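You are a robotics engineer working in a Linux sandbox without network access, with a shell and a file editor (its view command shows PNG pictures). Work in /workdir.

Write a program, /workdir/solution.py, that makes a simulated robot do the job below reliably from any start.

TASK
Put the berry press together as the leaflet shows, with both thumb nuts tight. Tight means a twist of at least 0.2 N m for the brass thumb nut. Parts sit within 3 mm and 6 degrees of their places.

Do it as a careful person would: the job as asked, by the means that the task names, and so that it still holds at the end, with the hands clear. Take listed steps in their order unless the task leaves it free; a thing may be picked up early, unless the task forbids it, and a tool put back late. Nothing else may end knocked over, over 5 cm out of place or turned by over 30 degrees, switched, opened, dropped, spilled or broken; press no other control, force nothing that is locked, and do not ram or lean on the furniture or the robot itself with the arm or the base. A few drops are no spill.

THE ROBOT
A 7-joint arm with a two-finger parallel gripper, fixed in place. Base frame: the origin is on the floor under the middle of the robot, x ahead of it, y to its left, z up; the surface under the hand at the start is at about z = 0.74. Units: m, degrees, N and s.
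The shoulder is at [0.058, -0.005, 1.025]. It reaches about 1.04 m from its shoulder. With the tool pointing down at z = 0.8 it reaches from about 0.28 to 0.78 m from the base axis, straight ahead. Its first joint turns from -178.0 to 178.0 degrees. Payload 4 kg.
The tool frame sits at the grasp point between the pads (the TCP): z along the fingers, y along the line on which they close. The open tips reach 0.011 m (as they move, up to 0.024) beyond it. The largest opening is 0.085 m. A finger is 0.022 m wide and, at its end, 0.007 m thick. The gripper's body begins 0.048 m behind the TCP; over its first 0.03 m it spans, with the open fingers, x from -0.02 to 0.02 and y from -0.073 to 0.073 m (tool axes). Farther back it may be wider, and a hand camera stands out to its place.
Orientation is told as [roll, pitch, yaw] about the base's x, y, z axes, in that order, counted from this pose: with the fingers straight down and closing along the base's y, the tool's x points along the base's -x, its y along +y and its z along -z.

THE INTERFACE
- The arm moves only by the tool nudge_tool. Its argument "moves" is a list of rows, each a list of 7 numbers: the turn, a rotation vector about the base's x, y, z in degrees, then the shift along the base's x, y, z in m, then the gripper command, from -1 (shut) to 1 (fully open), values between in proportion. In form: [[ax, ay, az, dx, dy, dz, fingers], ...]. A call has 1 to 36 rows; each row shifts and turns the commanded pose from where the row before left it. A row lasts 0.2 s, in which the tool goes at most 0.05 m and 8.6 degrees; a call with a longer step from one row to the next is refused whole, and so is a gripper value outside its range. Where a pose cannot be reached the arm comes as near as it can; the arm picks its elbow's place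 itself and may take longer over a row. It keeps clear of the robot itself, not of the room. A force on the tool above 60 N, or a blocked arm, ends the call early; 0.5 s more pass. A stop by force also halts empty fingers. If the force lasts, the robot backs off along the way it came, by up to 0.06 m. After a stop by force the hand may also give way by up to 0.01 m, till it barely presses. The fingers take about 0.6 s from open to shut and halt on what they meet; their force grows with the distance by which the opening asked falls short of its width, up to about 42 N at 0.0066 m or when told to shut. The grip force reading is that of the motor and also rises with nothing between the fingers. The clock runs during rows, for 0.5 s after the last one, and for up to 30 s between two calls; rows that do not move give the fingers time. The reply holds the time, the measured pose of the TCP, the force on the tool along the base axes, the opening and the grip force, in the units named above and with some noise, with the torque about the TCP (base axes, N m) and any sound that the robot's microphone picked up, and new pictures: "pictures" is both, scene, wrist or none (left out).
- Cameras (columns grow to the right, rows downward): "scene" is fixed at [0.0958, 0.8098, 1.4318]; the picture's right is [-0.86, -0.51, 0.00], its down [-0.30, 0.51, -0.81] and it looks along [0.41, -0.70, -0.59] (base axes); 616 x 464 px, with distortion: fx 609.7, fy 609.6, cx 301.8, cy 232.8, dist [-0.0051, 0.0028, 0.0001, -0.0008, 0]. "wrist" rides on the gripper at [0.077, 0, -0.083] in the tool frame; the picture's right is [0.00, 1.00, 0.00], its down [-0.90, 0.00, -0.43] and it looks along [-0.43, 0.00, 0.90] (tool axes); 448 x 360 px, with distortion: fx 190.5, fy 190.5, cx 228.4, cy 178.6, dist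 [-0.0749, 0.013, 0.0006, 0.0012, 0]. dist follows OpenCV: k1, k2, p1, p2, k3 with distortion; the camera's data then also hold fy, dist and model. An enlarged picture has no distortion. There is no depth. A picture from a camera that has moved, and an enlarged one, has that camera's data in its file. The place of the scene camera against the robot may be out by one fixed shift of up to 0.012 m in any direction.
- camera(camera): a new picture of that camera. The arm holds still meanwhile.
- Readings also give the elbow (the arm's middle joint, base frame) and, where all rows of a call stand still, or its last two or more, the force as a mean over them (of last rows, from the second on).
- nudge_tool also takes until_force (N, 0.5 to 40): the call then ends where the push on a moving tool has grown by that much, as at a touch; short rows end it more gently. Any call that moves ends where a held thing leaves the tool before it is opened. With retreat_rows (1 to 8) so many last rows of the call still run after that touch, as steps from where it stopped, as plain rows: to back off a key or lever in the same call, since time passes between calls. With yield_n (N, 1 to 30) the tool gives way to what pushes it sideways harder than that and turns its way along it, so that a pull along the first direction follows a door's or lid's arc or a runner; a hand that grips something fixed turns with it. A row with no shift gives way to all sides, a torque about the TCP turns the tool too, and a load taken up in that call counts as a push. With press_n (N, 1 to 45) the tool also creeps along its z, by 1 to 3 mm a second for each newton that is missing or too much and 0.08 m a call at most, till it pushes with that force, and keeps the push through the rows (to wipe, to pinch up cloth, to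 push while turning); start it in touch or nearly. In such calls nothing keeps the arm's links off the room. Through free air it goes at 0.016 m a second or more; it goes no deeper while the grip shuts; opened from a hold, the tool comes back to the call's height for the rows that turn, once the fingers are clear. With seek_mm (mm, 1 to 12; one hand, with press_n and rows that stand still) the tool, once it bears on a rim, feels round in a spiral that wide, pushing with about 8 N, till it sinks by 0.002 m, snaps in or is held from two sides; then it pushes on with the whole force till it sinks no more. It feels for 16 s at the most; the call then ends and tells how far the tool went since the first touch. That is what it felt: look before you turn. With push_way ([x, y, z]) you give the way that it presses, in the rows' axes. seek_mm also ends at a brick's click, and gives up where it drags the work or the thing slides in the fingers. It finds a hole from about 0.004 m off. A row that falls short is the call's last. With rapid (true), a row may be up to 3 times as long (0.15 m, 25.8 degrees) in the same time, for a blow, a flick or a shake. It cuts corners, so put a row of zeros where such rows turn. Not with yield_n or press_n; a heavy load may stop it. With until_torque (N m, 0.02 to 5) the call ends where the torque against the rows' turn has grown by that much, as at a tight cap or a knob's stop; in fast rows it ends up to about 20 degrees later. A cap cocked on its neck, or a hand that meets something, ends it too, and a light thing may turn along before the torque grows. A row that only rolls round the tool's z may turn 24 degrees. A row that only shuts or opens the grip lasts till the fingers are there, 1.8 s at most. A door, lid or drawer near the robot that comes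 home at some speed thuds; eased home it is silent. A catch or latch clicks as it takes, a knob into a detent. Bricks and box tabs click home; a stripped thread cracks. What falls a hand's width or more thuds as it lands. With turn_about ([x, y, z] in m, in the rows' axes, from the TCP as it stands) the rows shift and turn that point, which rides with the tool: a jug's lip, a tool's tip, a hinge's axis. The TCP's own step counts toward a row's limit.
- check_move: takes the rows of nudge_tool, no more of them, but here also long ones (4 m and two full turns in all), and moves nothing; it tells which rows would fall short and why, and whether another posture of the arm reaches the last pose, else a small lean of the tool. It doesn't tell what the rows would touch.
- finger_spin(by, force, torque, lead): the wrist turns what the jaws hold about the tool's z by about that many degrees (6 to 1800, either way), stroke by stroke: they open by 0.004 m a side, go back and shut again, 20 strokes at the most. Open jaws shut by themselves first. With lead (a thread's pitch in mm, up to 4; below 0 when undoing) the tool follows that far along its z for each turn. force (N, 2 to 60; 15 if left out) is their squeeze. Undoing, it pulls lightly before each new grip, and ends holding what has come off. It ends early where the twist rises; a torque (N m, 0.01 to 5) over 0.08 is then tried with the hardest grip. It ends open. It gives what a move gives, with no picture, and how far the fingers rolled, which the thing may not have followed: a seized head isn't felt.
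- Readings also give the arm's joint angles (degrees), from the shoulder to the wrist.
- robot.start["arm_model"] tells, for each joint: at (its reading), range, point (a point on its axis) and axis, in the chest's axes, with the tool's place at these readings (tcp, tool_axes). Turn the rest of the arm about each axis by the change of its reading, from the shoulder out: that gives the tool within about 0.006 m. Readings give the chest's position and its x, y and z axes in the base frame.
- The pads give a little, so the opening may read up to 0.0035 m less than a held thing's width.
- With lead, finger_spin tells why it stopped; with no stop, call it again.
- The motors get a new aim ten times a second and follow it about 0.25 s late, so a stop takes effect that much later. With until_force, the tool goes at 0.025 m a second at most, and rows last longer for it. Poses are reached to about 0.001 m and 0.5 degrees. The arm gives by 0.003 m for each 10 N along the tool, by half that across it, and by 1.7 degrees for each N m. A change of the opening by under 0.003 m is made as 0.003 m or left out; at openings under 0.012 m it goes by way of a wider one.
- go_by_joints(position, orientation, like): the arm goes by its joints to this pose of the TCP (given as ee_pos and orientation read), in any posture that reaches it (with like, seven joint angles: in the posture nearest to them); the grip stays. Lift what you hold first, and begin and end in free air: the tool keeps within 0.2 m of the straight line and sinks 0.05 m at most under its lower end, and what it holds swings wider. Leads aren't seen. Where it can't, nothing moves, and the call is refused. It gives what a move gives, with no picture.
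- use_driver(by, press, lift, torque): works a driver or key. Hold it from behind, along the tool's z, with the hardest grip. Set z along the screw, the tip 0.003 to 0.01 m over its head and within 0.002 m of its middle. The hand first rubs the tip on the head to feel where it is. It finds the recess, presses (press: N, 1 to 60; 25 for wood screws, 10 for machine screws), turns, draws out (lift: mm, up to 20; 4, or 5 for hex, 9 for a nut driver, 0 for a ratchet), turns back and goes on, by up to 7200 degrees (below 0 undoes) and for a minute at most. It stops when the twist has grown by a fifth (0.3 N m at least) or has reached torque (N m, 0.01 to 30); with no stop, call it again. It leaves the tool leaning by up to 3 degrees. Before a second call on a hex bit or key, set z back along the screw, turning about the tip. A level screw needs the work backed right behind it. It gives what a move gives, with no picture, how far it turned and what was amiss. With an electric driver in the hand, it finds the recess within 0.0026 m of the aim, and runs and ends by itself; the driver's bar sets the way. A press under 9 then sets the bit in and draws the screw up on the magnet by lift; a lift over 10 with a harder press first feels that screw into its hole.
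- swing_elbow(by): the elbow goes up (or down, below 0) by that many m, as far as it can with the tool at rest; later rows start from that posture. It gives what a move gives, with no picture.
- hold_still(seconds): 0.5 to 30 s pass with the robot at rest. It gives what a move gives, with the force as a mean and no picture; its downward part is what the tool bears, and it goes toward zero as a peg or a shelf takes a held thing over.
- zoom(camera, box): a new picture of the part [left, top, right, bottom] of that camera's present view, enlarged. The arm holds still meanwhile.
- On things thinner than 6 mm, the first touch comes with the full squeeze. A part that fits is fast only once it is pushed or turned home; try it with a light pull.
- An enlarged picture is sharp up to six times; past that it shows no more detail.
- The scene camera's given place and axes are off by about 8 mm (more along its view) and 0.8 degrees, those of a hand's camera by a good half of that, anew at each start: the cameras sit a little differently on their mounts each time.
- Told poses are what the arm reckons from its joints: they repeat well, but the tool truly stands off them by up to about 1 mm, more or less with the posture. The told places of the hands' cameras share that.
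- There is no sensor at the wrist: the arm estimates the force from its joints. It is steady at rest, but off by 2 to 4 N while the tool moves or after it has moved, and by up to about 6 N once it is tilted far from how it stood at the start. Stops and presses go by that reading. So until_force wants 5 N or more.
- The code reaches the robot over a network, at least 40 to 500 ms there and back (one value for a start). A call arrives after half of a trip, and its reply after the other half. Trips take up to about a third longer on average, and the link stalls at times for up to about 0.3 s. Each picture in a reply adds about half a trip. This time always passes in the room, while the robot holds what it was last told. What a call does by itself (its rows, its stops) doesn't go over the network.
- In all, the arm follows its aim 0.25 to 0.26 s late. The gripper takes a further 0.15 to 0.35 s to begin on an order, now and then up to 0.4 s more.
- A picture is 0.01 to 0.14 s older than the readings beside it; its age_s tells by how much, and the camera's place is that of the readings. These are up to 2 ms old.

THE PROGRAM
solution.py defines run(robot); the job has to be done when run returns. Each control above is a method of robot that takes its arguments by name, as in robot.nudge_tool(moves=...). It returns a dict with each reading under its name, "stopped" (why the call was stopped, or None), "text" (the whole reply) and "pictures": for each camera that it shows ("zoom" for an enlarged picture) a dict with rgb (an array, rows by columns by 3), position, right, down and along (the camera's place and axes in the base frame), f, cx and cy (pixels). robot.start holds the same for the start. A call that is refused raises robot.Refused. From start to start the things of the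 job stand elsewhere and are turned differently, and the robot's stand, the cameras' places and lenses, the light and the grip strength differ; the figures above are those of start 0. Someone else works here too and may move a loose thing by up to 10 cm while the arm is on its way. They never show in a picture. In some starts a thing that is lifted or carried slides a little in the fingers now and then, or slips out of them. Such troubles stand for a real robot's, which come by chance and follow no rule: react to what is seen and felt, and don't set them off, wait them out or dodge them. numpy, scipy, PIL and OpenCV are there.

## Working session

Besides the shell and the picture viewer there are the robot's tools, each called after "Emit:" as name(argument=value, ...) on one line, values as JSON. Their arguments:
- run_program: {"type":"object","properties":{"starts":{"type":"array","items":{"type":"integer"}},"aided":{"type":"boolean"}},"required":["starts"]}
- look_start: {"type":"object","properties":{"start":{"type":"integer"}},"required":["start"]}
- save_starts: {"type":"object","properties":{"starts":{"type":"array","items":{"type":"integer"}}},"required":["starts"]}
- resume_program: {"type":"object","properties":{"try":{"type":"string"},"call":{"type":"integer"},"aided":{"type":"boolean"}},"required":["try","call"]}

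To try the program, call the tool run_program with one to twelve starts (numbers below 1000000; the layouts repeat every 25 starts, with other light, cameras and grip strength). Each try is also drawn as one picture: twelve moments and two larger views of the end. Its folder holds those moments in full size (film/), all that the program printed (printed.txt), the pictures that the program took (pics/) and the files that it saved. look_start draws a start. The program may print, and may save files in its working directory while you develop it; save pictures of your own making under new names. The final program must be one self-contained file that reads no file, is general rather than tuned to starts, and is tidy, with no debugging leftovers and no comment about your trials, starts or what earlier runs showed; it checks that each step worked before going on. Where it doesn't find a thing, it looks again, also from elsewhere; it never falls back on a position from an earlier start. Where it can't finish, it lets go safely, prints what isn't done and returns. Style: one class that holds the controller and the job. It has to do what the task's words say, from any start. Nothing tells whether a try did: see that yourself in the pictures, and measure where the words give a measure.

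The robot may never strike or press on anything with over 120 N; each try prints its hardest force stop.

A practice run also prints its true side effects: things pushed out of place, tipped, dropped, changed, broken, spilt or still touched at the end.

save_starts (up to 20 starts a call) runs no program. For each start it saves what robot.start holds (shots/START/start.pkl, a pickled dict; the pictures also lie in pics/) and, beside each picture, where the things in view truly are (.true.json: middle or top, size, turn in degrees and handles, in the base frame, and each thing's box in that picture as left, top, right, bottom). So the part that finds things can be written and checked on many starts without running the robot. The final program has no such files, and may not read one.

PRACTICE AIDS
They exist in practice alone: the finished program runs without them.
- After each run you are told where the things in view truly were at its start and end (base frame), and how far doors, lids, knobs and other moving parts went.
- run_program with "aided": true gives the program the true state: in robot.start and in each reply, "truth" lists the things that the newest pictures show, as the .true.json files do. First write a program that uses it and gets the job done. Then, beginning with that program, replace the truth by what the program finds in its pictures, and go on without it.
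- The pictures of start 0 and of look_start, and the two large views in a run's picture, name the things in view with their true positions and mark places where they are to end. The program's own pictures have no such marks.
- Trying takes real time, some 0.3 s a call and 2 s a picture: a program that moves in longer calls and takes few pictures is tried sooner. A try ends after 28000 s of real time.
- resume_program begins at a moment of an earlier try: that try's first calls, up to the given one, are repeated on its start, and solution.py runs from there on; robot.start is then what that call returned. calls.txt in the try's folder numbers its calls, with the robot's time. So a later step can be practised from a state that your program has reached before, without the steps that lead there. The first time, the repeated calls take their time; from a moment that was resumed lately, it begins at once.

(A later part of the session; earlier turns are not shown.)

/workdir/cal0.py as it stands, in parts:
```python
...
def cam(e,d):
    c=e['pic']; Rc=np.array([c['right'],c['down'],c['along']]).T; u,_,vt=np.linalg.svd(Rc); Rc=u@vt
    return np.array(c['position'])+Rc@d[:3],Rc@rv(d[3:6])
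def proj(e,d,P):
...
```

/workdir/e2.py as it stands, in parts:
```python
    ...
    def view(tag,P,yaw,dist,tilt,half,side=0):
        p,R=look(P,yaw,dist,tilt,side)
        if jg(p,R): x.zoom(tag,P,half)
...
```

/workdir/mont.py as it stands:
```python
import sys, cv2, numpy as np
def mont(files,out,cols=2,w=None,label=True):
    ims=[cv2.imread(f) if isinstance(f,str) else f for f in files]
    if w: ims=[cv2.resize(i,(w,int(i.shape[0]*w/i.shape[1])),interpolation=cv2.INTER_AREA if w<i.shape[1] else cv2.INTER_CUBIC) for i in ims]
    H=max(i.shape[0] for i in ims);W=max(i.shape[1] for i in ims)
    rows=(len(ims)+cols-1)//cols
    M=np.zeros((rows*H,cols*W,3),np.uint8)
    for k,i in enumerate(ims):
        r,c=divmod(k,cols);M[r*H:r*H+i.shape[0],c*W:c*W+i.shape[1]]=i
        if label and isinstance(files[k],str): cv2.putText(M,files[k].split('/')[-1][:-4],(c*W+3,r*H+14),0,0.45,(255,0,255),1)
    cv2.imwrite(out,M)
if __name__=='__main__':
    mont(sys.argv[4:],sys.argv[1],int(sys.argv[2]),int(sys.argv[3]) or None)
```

View /workdir/v/a.png

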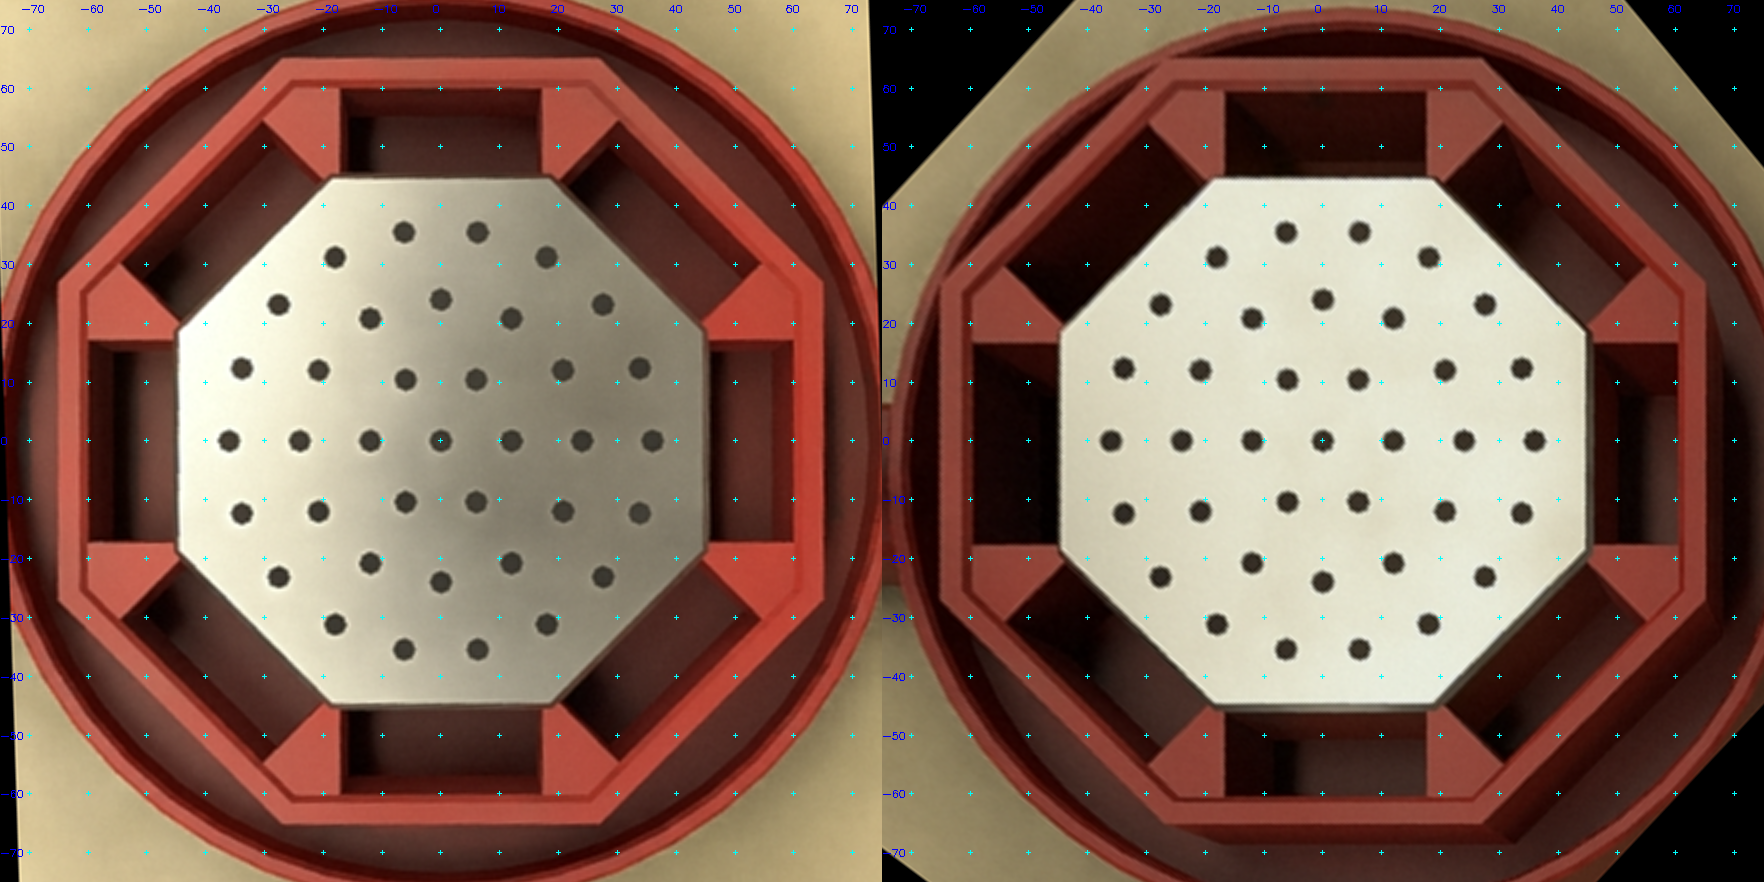

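```bash
cd /workdir; python3 - <<'EOF'
import pickle
from mont import mont
L=pickle.load(open('runs/004_start0/log.pkl','rb'))
print([(i,e['tag']) for i,e in enumerate(L)])
g=lambda *t:[e['pic']['rgb'][...,::-1] for e in L if e['tag'] in t]
mont(g('stave','nut','rod')[:12],'v/a.png',4)
mont(g('hoop','bar','plunger','panw')[:12],'v/b.png',4)
EOF
```

```text
[(0, 'pan'), (1, 'pan'), (2, 'rod'), (3, 'rod'), (4, 'panw'), (5, 'pan'), (6, 'pan'), (7, 'pan'), (8, 'rod'), (9, 'rod'), (10, 'panw'), (11, 'pan'), (12, 'pan'), (13, 'pan'), (14, 'rod'), (15, 'rod'), (16, 'panw'), (17, 'pan'), (18, 'stave'), (19, 'stave'), (20, 'stave'), (21, 'stave'), (22, 'stave'), (23, 'stave'), (24, 'nut'), (25, 'nut'), (26, 'hoop'), (27, 'hoop'), (28, 'hoop'), (29, 'hoop'), (30, 'bar'), (31, 'bar'), (32, 'plunger'), (33, 'plunger'), (34, 'stand'), (35, 'stand'), (36, 'stand')]
```

View /workdir/v/a.png

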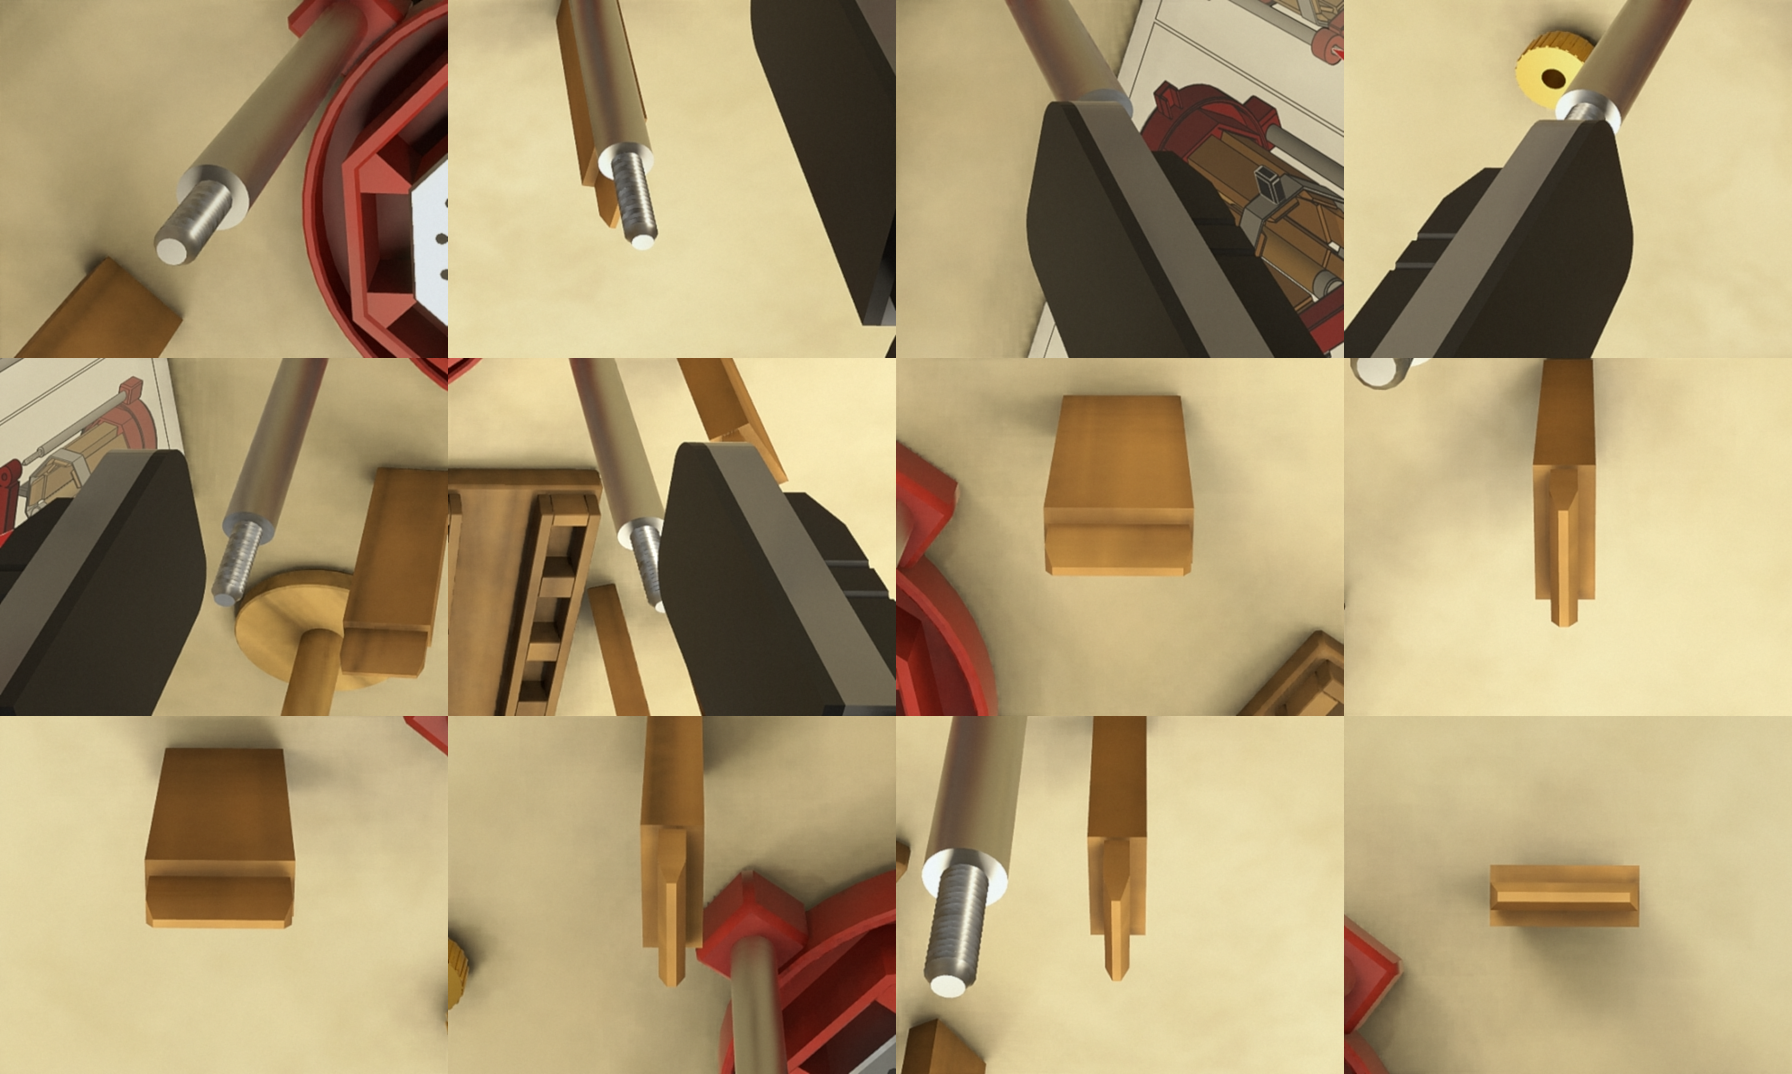

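View /workdir/v/b.png

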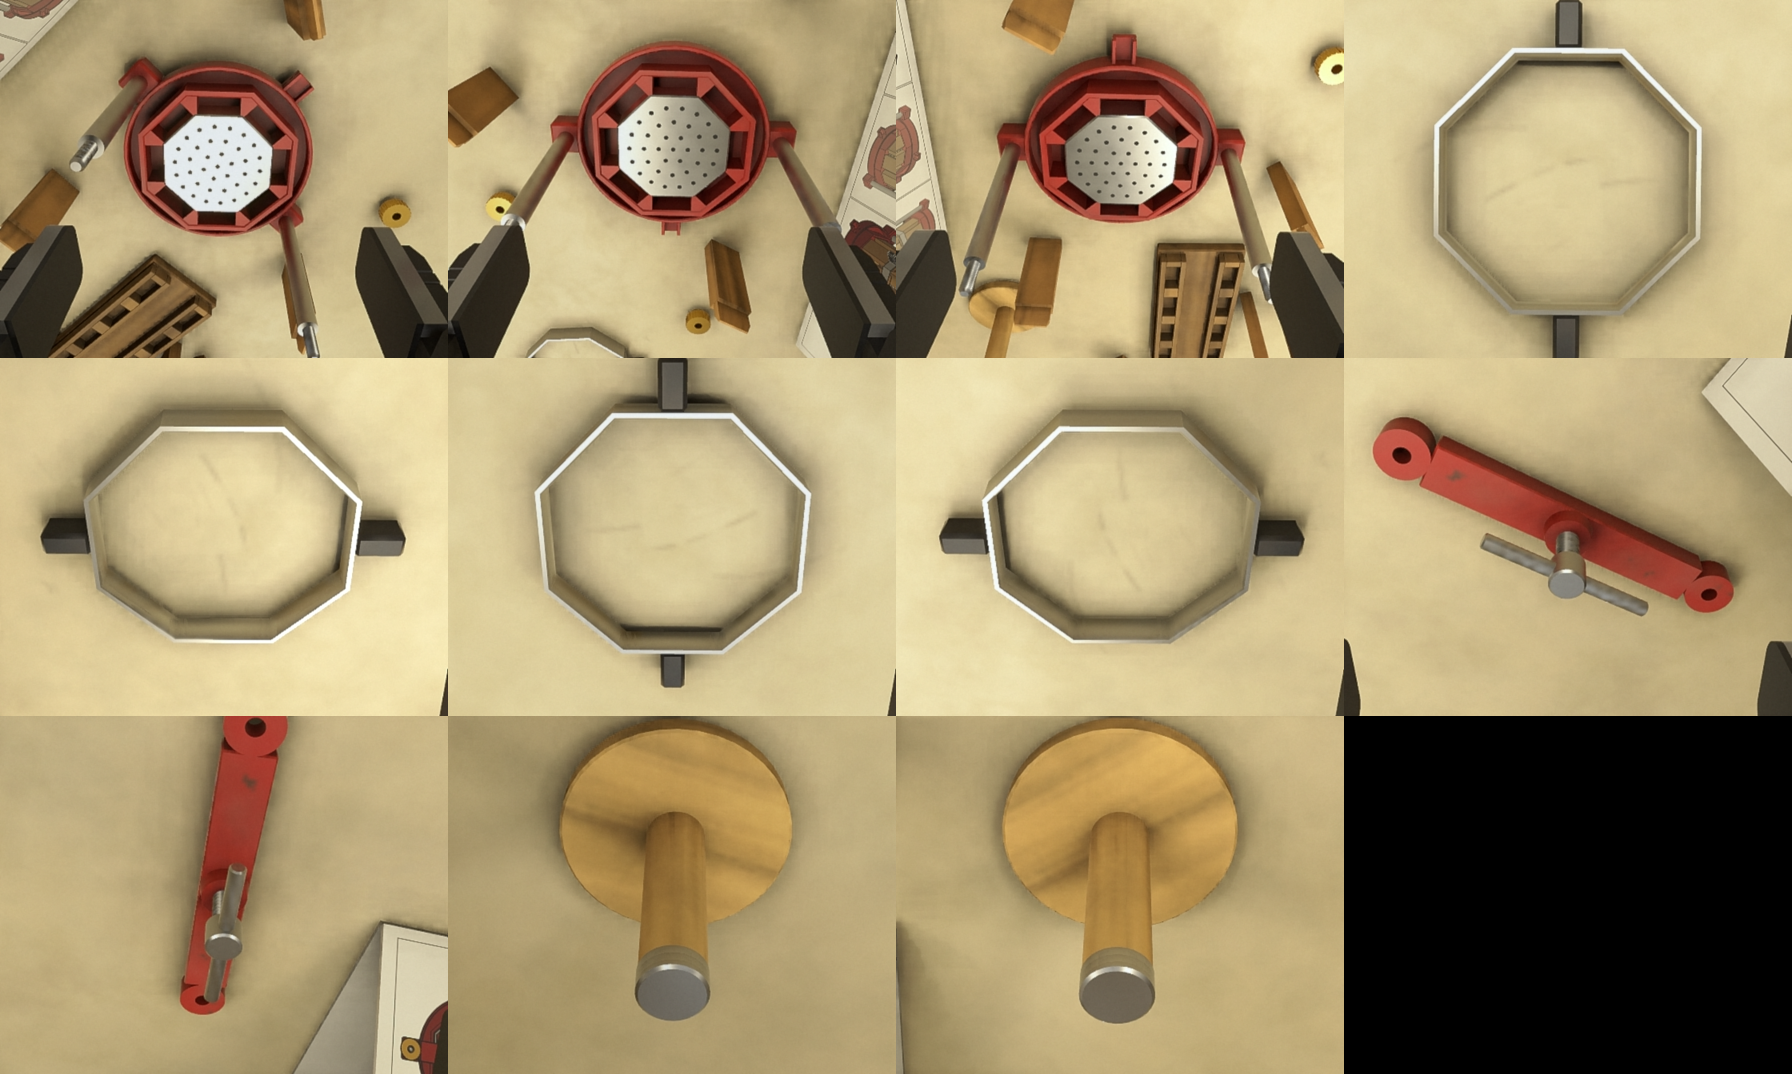

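```bash
cd /workdir; mkdir -p src; cat > src/a_geom.py <<'EOF'
import itertools
from types import SimpleNamespace as Record

import cv2
import numpy as np
from scipy import ndimage
from scipy.optimize import least_squares
from scipy.spatial.transform import Rotation

MM = 0.001
UP = np.array([0.0, 0.0, 1.0])
TOOL_DOWN = np.diag([-1.0, 1.0, -1.0])


# ---------------------------------------------------------------- poses (4 x 4 matrices)

def rot(vector):
    """Rotation matrix of a rotation vector in radians."""
    return cv2.Rodrigues(np.array(vector, float))[0]


def rotvec(matrix):
    return Rotation.from_matrix(matrix).as_rotvec()


def pose(position=(0, 0, 0), axes=None):
    out = np.eye(4)
    out[:3, 3] = position
    if axes is not None:
        out[:3, :3] = axes
    return out


def shift(x=0.0, y=0.0, z=0.0):
    return pose((x, y, z))


def turn(x=0.0, y=0.0, z=0.0):
    """Pose that turns by a rotation vector in degrees."""
    return pose(axes=rot(np.radians([x, y, z])))


def inverse(frame):
    return pose(-frame[:3, :3].T @ frame[:3, 3], frame[:3, :3].T)


def apply(frame, points):
    return np.asarray(points, float) @ frame[:3, :3].T + frame[:3, 3]


def nudged(frame, step):
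    """The frame moved by six numbers (m, radians) along and about its own axes."""
    return frame @ pose(step[:3], rot(step[3:]))


def heading(vector):
    return np.degrees(np.arctan2(vector[1], vector[0]))


def wrap(angle, period=360.0):
    return (angle + period / 2) % period - period / 2


def lean(frame):
    """Angle in degrees between the frame's z and the vertical."""
    return np.degrees(np.arccos(np.clip(frame[2, 2], -1, 1)))


def apart(a, b):
    """Distance (m) and angle (degrees) between two poses."""
    return (np.linalg.norm(a[:3, 3] - b[:3, 3]),
            np.degrees(np.linalg.norm(rotvec(a[:3, :3].T @ b[:3, :3]))))


def between(a, b, part):
    return pose(a[:3, 3] + part * (b[:3, 3] - a[:3, 3]),
                rot(part * rotvec(b[:3, :3] @ a[:3, :3].T)) @ a[:3, :3])


def unit(vectors):
    return vectors / (np.linalg.norm(vectors, axis=-1, keepdims=True) + 1e-12)


# ---------------------------------------------------------------- shapes (built in mm, kept in m)

def ring(radius, sides=24, phase=0.5):
    angle = (np.arange(sides) + phase) * 2 * np.pi / sides
    return radius * np.c_[np.cos(angle), np.sin(angle)]


def octagon(apothem):
    return ring(apothem / np.cos(np.pi / 8), 8)


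def rectangle(length, width):
    return np.array([[1, 1], [-1, 1], [-1, -1], [1, -1]]) * [length / 2, width / 2]


def prism(outline, low, high, top=None, at=None, drawn="bst"):
    """Convex solid between two outlines; drawn names its visible edges: bottom, sides, top."""
    n = len(outline)
    corners = np.r_[np.c_[outline, np.full(n, low)],
                    np.c_[outline if top is None else top, np.full(n, high)]] * MM
    at = np.eye(4) if at is None else at
    corners = apply(at, corners)
    i = np.arange(n)
    j = (i + 1) % n
    side = unit(np.cross(corners[j] - corners[i], corners[i + n] - corners[i]))
    normals = np.r_[side, [-at[:3, 2], at[:3, 2]]]
    offsets = (normals * corners[np.r_[i, 0, n]]).sum(1)
    kinds = {"b": (i, j, i, i * 0 + n), "s": (i, i + n, (i - 1) % n, i),
             "t": (i + n, j + n, i, i * 0 + n + 1)}
    edges = [np.stack([corners[a], corners[b], normals[c], normals[d]], 1)
             for a, b, c, d in (kinds[kind] for kind in drawn)]
    return Record(corners=corners, planes=np.c_[normals, offsets],
                  edges=np.concatenate(edges) if edges else np.zeros((0, 4, 3)))


def marking(outline, height, at=None, closed=True):
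    """A line on an upper face, such as the rim of a hole."""
    at = np.eye(4) if at is None else at
    points = apply(at, np.c_[outline, np.full(len(outline), height)] * MM)
    up = np.tile(at[:3, 2], (len(points), 1))
    edges = np.stack([points, np.roll(points, -1, 0), up, up], 1)
    return Record(corners=points, planes=None, edges=edges if closed else edges[:-1])


def shape(parts):
    """Joins solids and markings into one thing that can be drawn, hide others and be hit."""
    solids = [part for part in parts if part.planes is not None]
    edges = np.concatenate([part.edges for part in parts])
    fold = (edges[:, 2] * edges[:, 3]).sum(1)
    corners = np.concatenate([part.corners for part in parts])
    middle = (corners.min(0) + corners.max(0)) / 2
    return Record(solids=solids, edges=edges, crease=(fold < 0.87) | (fold > 0.99999),
                  planes=np.concatenate([solid.planes for solid in solids]),
                  first=np.cumsum([0] + [len(solid.planes) for solid in solids[:-1]]),
                  corners=corners, middle=middle,
                  radius=np.linalg.norm(corners - middle, axis=1).max())


def hidden(eye, points, body, frame, margin=0.15 * MM):
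    """Which points the body at that frame hides from the eye; a margin below 0 swells the body."""
    back = inverse(frame)
    eye, rays = apply(back, eye), apply(back, points) - apply(back, eye)
    nearest = np.clip(rays @ (body.middle - eye) / (rays ** 2).sum(1), 0, 1)
    near = np.linalg.norm(eye + rays * nearest[:, None] - body.middle, axis=1) < body.radius + 0.005
    out = np.zeros(len(points), bool)
    if near.any():
        speed = rays[near] @ body.planes[:, :3].T
        speed[np.abs(speed) < 1e-12] = 1e-12
        when = (body.planes[:, 3] - margin - body.planes[:, :3] @ eye) / speed
        enters = np.maximum.reduceat(np.where(speed < 0, when, 0), body.first, axis=1)
        leaves = np.minimum.reduceat(np.where(speed > 0, when, 1), body.first, axis=1)
        out[near] = (np.maximum(enters, 0) < np.minimum(leaves, 1)).any(1)
    return out


def distance_to(points, body, frame):
    """A lower bound of each point's distance from the body; below 0 inside it."""
    local = apply(inverse(frame), points)
    gaps = local @ body.planes[:, :3].T - body.planes[:, 3]
    return np.maximum.reduceat(gaps, body.first, axis=1).min(1)


EOF
cat > src/c_vision.py <<'EOF'
# ---------------------------------------------------------------- pictures

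def make_view(picture):
    """A picture with its camera; told is the camera's pose as reported, frame as corrected."""
    u, _, vt = np.linalg.svd(np.array([picture["right"], picture["down"], picture["along"]]).T)
    told = pose(picture["position"], u @ vt)
    return Record(told=told, frame=told, rgb=np.asarray(picture["rgb"]), slopes=None, tool=None,
                  hand=None, focal=np.array([picture["f"], picture.get("fy", picture["f"])]),
                  centre=np.array([picture["cx"], picture["cy"]]),
                  dist=np.array(picture.get("dist", [0.0] * 5), float))


def distort(view, xy):
    k1, k2, p1, p2, k3 = view.dist
    x, y = xy[..., 0], xy[..., 1]
    r2 = np.minimum(x * x + y * y, 4.0)
    gain = 1 + r2 * (k1 + r2 * (k2 + r2 * k3))
    return np.stack([x * gain + 2 * p1 * x * y + p2 * (r2 + 2 * x * x),
                     y * gain + 2 * p2 * x * y + p1 * (r2 + 2 * y * y)], -1)


def project(view, points, frame=None):
    local = apply(inverse(view.frame if frame is None else frame), points)
    xy = local[..., :2] / np.maximum(local[..., 2:], 1e-4)
    return (distort(view, xy) if view.dist.any() else xy) * view.focal + view.centre


def unproject(view, pixels, height):
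    """Where the rays of these pixels meet a level plane."""
    seen = (np.asarray(pixels, float) - view.centre) / view.focal
    xy = seen.copy()
    for _ in range(8):
        xy += seen - distort(view, xy)
    rays = np.concatenate([xy, np.ones_like(xy[..., :1])], -1) @ view.frame[:3, :3].T
    return view.frame[:3, 3] + rays * (height - view.frame[2, 3]) / np.minimum(rays[..., 2:], -1e-6)


def within(view, pixels, border=2.0):
    rows, columns = view.rgb.shape[:2]
    return ((pixels[..., 0] > border) & (pixels[..., 0] < columns - 1 - border)
            & (pixels[..., 1] > border) & (pixels[..., 1] < rows - 1 - border))


def sample(image, pixels, outside=0):
    """Bilinear values of an image at an array of pixels of any shape."""
    flat = np.clip(pixels.reshape(-1, 2), -9, 9999).astype(np.float32)
    padded = np.resize(flat, (-(-len(flat) // 512), 512, 2))
    values = cv2.remap(image, padded, None, cv2.INTER_LINEAR, borderValue=[outside] * 4)
    return values.reshape(-1, *image.shape[2:])[:len(flat)].reshape(pixels.shape[:-1] + image.shape[2:])


def edge_strength(view, pixels, normals):
    """Relative contrast across a line through each pixel, less that along it."""
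    if view.slopes is None:
        image = cv2.GaussianBlur(view.rgb.astype(np.float32), (0, 0), 0.7)
        level = cv2.GaussianBlur(image.mean(2), (0, 0), 6)[..., None] + 40
        view.slopes = [cv2.Scharr(image, -1, dx, 1 - dx) / 32 / level for dx in (1, 0)]
    gx, gy = (sample(slope, pixels) for slope in view.slopes)
    nx, ny = normals[..., :1], normals[..., 1:]
    return np.linalg.norm(gx * nx + gy * ny, axis=-1) - 0.7 * np.linalg.norm(gx * ny - gy * nx, axis=-1)


def outline(view, body, frame, others=(), spacing=4.0):
    """Points along those edges of the body that the view shows, with their normals in the picture."""
    eye = view.frame[:3, 3]
    start, end, left, right = np.moveaxis(body.edges, 1, 0)
    sight = apply(inverse(frame), eye) - (start + end) / 2
    a, b = (unit(sight) * left).sum(1), (unit(sight) * right).sum(1)
    shown = np.flatnonzero((a * b < 0) | ((a > 0) & (b > 0) & body.crease))
    span = project(view, apply(frame, end[shown])) - project(view, apply(frame, start[shown]))
    length = np.minimum(np.linalg.norm(span, axis=1), 1500)
    total = np.cumsum(length)
    marks = np.arange(spacing / 2, total[-1] if len(total) else 0, spacing)
    k = np.searchsorted(total, marks)
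    edge, part = shown[k], 1 - (total[k] - marks) / length[k]
    local = start[edge] + part[:, None] * (end[edge] - start[edge])
    points = apply(frame, local)
    pixels = project(view, points)
    keep = within(view, pixels, 3)
    blockers = [(body, frame, 0.1 * MM)] + [(other, at, -0.7 * MM) for other, at in others]
    if view.hand is not None:
        blockers.append((view.hand, view.tool, 0.0))
    for other, at, margin in blockers:
        keep[keep] = ~hidden(eye, points[keep], other, at, margin)
    normals = unit(span[k])[:, ::-1] * [1, -1]
    return Record(view=view, local=local[keep], pixels=pixels[keep], normals=normals[keep],
                  edge=edge[keep], part=part[keep], rim=(a * b < 0)[edge[keep]])


def find_edges(line, reach):
    """Adds the three best edges of the picture within reach (pixels) across each outline point."""
    step = 0.5 if reach <= 8 else 1.0
    offsets = np.arange(-reach - step, reach + 1.5 * step, step)
    normals = line.normals[:, None]
    across = line.pixels[:, None] + offsets[:, None] * normals
    along = 1.2 * normals[..., ::-1] * [1, -1]
    strength = sum(edge_strength(line.view, across + k * along, normals) for k in (-1, 0, 1)) / 3
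    before, here, after = strength[:, :-2], strength[:, 1:-1], strength[:, 2:]
    peaks = np.where((here > before) & (here >= after), np.maximum(here - 0.008, 0), 0)
    places = offsets[1:-1] + step * np.clip(
        0.5 * (after - before) / np.maximum(2 * here - before - after, 1e-9), -1, 1)
    best = np.argsort(-peaks, axis=1)[:, :3]
    peaks = np.take_along_axis(peaks, best, 1)
    line.found, line.trust = np.take_along_axis(places, best, 1), peaks / (peaks + 0.03)
    return line


def match(line, moved, width):
    """Weight of each outline point and the edge it is drawn to, once it has moved so far across."""
    liking = line.trust * np.exp(-0.5 * ((line.found - moved[:, None]) / width) ** 2)
    total = liking.sum(1)
    return total / (total + 0.25), (liking * line.found).sum(1) / (total + 1e-9)


EOF
cat > dbg.py <<'EOF'
import pickle,sys
exec(open('/workdir/src/a_geom.py').read()); exec(open('/workdir/src/c_vision.py').read())
from mont import mont
def draw(view,items,k=2,crop=False):
    im=cv2.resize(view.rgb[...,::-1],None,fx=k,fy=k,interpolation=cv2.INTER_CUBIC).copy(); allp=[]
    for i,(b,f) in enumerate(items):
        l=outline(view,b,f,[o for j,o in enumerate(items) if j!=i],spacing=5/k)
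        for p in l.pixels: cv2.circle(im,tuple(int(round(v*16)) for v in (p+.5)*k-.5),10,(255,255,0),-1,cv2.LINE_AA,4)
        allp+=list(l.pixels)
    if crop and allp:
        a=np.maximum(np.min(allp,0)*k-20,0).astype(int);b=(np.max(allp,0)*k+20).astype(int); im=im[a[1]:b[1],a[0]:b[0]]
    return im
def shapefit(views,build,par,frame,free=None,reaches=(12,6,3,2,2),posefree=(0,1,5),vs=0.0003):
    names=[k for k in par if free is None or k in free]; n=len(names); m=len(posefree)
    x=np.r_[[par[k] for k in names],np.zeros(m+3*len(views))]; x0=x.copy()
    def un(x):
        b=build(Record(**{**par,**dict(zip(names,x))})); s=np.zeros(6); s[list(posefree)]=x[n:n+m]*np.array([MM]*3+[0.01]*3)[list(posefree)]
        return b,[shift(*(t*MM))@nudged(frame,s) for t in x[n+m:].reshape(-1,3)],nudged(frame,s)
    for reach in reaches:
        b,F,_=un(x); lines=[find_edges(outline(v,b,f,spacing=3),reach) for v,f in zip(views,F)]
        def moved(x):
            b,F,_=un(x); return [((project(l.view,apply(f,b.edges[l.edge,0]+l.part[:,None]*(b.edges[l.edge,1]-b.edges[l.edge,0])))-l.pixels)*l.normals).sum(1) for l,f in zip(lines,F)]
        m0=np.concatenate(moved(x)); J=np.array([(np.concatenate(moved(x+0.01*e))-m0)/0.01 for e in np.eye(len(x))]).T
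        Lall=Record(found=np.concatenate([l.found for l in lines]),trust=np.concatenate([l.trust for l in lines])); dx=np.zeros(len(x))
        pr=np.r_[np.full(n,1/3.),np.full(m,1/10.),np.full(3*len(views),MM/vs)]**2
        for w in np.geomspace(reach/2,max(reach/5,0.5),8):
            wt,t=match(Lall,J@dx,w); wt=wt/w**2/4; Hs=J.T@(J*wt[:,None])+np.diag(pr); dx=np.linalg.solve(Hs,J.T@(wt*t)-pr*(x-x0))
        x=x+dx
    sd=np.sqrt(np.diag(np.linalg.inv(Hs)))
    print({k:f'{v:.2f}±{s:.2f}' for k,v,s in zip(names,x,sd)}); b,F,f=un(x); print(' pose',f[:3,3].round(4),round(heading(f[:,0]),2),'views',x[n+m:].round(1))
    return b,F
EOF
cat > m2.py <<'EOF'
from dbg import *
import meas
L=meas.L
def views(*tags):
    out=[]
    for e in L:
        if e['tag'] in tags:
            v=make_view(e['pic']); v.frame=nudged(v.told,meas.d); out.append(v)
    return out
def stave(p): return shape([prism(rectangle(p.w,p.t),0,p.h),prism(rectangle(p.w2,p.t2),p.h,p.h2,drawn='bs'),prism(rectangle(p.w2,p.t2),p.h2,p.h3,rectangle(p.w3,p.t3),drawn='st')])
V=views('stave'); b,F=shapefit(V,stave,dict(w=34,t=14,h=84,w2=33,t2=6.4,h2=94,h3=100,w3=30,t3=3),shift(0.4843,0.1333,0.74)@turn(z=126.5),posefree=(0,1,2,5))
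ims=[draw(v,[(b,f)]) for v,f in zip(V,F)][1:5:3]
def nut(p): return shape([prism(ring(p.r),0,p.h),marking(ring(p.b),p.h)])
V=views('nut'); b,F=shapefit(V,nut,dict(r=13.2,h=14,b=4.2),shift(0.468,0.016,0.74))
ims+=[draw(v,[(b,f)]) for v,f in zip(V,F)][:1]
def hoop(p):
    o,i=octagon(p.o),octagon(p.i); P=[]
    for k in range(8): P.append(prism(np.array([o[k],o[(k+1)%8],i[(k+1)%8],i[k]]),0,p.h,drawn=''))
    P+=[Record(corners=o[:0].reshape(0,3),planes=None,edges=prism(o,0,p.h).edges),marking(i,p.h),marking(octagon(p.ib),0)]
    for s in (1,-1): P+=[prism(rectangle(p.lw,p.l-p.o)+[0,s*(p.l+p.o)/2],p.l0,p.l1),]
    return shape(P)
V=views('hoop'); b,F=shapefit(V,hoop,dict(o=59.5,i=57,ib=57.5,h=16,l=82,lw=12,l0=0,l1=16),shift(0.517,-0.218,0.74)@turn(z=-86))
ims+=[draw(v,[(b,f)]) for v,f in zip(V,F)][1:3]
def bar(p):
    P=[prism(rectangle(2*p.l,p.w),0,p.h),prism(ring(p.br),p.h,p.bh),prism(ring(p.sr),p.bh,p.h0,drawn='s'),prism(ring(p.hr),p.h0,p.h1),prism(ring(p.tr),-p.tl,p.tl,at=shift(z=p.tz*MM)@turn(y=90))]
    for s in (1,-1): P+=[prism(ring(p.er)+[s*p.e,0],0,p.eh),marking(ring(p.b)+[s*p.e,0],p.eh)]
    return shape(P)
V=views('bar'); b,F=shapefit(V,bar,dict(l=78,w=26,h=14,br=12,bh=20,sr=5,h0=44,h1=59,hr=9,tr=4,tl=42,tz=52,er=13.5,e=92,eh=14,b=4.4),shift(0.76,-0.273,0.74)@turn(z=1.5))
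ims+=[draw(v,[(b,f)]) for v,f in zip(V,F)][:1]
def plunger(p): return shape([prism(ring(p.r,48),0,p.h),prism(ring(p.s),p.h,p.c),prism(ring(p.cr),p.c,p.top-1,drawn='bs'),prism(ring(p.cr),p.top-1,p.top,ring(p.ct),drawn='st')])
V=views('plunger'); b,F=shapefit(V,plunger,dict(r=43.5,h=10,s=10.5,c=94,cr=11,ct=10,top=102),shift(0.77,0.333,0.74))
ims+=[draw(v,[(b,f)]) for v,f in zip(V,F)][:1]
def pan(p):
    P=[prism(ring(p.r,48),0,p.h),marking(ring(p.ri,48),p.h),prism(octagon(p.o),p.h,p.oh,drawn='st'),marking(octagon(p.s),p.oh)]
    for k in range(8):
        for s in (1,-1): P.append(marking(np.array([[47,s*p.pw],[59,s*p.pw]]),p.wh,turn(z=45*k),False))
        P.append(marking(np.array([[p.po,-16],[p.po,16]]),p.wh,turn(z=45*k),False))
    for s in (1,-1):
        a=shift(s*p.e*MM)
        P+=[prism(rectangle(p.bl,p.bw),0,p.bh,at=a),prism(ring(p.rr),p.bh,p.rh,at=a),prism(ring(p.sr),p.rh,p.sh,at=a,drawn='s'),prism(ring(p.sr),p.sh,p.top,ring(p.tr),at=a,drawn='st')]
    return shape(P)
V=views('pan','panw')+views('rod')[:2]+views('rod')[4:5]; b,F=shapefit(V,pan,dict(r=80,ri=77,h=20,o=65,oh=36,s=45,pw=17.3,po=60.3,wh=35,e=92,bl=26,bw=26,bh=20,rr=7.5,rh=145,sr=4,sh=166,top=169,tr=2.5),shift(0.63467,0.09218,0.74)@turn(z=-1.2),reaches=(16,12,8,6,3,2,2))
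ims+=[draw(v,[(b,f)]) for v,f in [(V[i],F[i]) for i in (2,12)]]
mont(ims,'v/a.png',3,640)
EOF
python3 m2.py
```

```text
{'w': '34.00±0.05', 't': '13.99±0.03', 'h': '80.02±0.16', 'w2': '31.96±0.09', 't2': '5.98±0.04', 'h2': '92.09±0.24', 'h3': '98.01±0.18', 'w3': '28.09±0.09', 't3': '2.07±0.02'}
 pose [0.4847 0.1341 0.7405] 126.31 views [ 0.   0.2 -0.   0.2 -0.  -0.1  0.1 -0.2 -0.   0.2  0.1 -0.  -0.2 -0.1
  0.  -0.3 -0.   0.1]
{'r': '13.38±0.03', 'h': '13.94±0.10', 'b': '4.30±0.04'}
 pose [0.4687 0.0174 0.74  ] 1.0 views [-0.2 -0.2 -0.2  0.2  0.2 -0.1]
{'o': '58.50±0.04', 'i': '58.48±0.04', 'ib': '58.58±0.04', 'h': '15.24±0.07', 'l': '80.47±0.10', 'lw': '8.31±0.07', 'l0': '0.73±0.15', 'l1': '17.06±0.10'}
 pose [ 0.5186 -0.2171  0.74  ] -85.83 views [ 0.4 -0.1 -0.6 -0.9 -1.4 -0.7  1.   0.  -0.3 -0.5  1.5 -0.7]
{'l': '78.50±0.13', 'w': '24.92±0.08', 'h': '13.07±0.16', 'br': '12.02±0.09', 'bh': '21.43±0.24', 'sr': '6.07±0.14', 'h0': '43.63±0.29', 'h1': '57.18±0.18', 'hr': '9.02±0.07', 'tr': '3.98±0.04', 'tl': '43.06±0.13', 'tz': '51.28±0.14', 'er': '13.89±0.05', 'e': '91.51±0.10', 'eh': '13.58±0.16', 'b': '4.45±0.08'}
 pose [ 0.7607 -0.2721  0.74  ] 1.45 views [ 0.3  0.4 -0.1 -0.3 -0.4 -0.3]
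{'r': '44.12±0.05', 'h': '8.58±0.13', 's': '11.00±0.03', 'c': '89.28±0.17', 'cr': '11.36±0.06', 'ct': '11.49±0.04', 'top': '98.41±0.12'}
 pose [0.7709 0.3341 0.74  ] -0.57 views [-0.2  0.2  0.   0.2 -0.2  0.1]
{'r': '78.95±0.03', 'ri': '78.95±0.03', 'h': '23.85±0.12', 'o': '65.16±0.03', 'oh': '35.95±0.11', 's': '44.68±0.02', 'pw': '17.30±3.00', 'po': '60.30±3.00', 'wh': '35.00±3.00', 'e': '92.22±0.04', 'bl': '25.54±0.08', 'bw': '27.86±0.06', 'bh': '17.25±0.14', 'rr': '6.95±0.01', 'rh': '143.77±0.11', 'sr': '3.96±0.02', 'sh': '164.41±0.28', 'top': '166.85±0.11', 'tr': '2.60±0.03'}
 pose [0.6346 0.0922 0.74  ] -1.21 views [ 0.1 -0.4  0.4 -0.1 -0.1  0.4 -0.1 -0.1 -0.3  0.3  0.1  0.3 -0.  -0.1
  0.2  0.3 -0.2  0.   0.2 -0.2 -0.6  0.3 -0.1 -0.1  0.   0.7 -0.1 -0.4
  0.3  0.2 -0.2  0.2  0.   0.2 -0.2 -0.1 -0.1  0.   0.  -0.1 -0.2  0.4
 -0.3  0.5  0.2]
```

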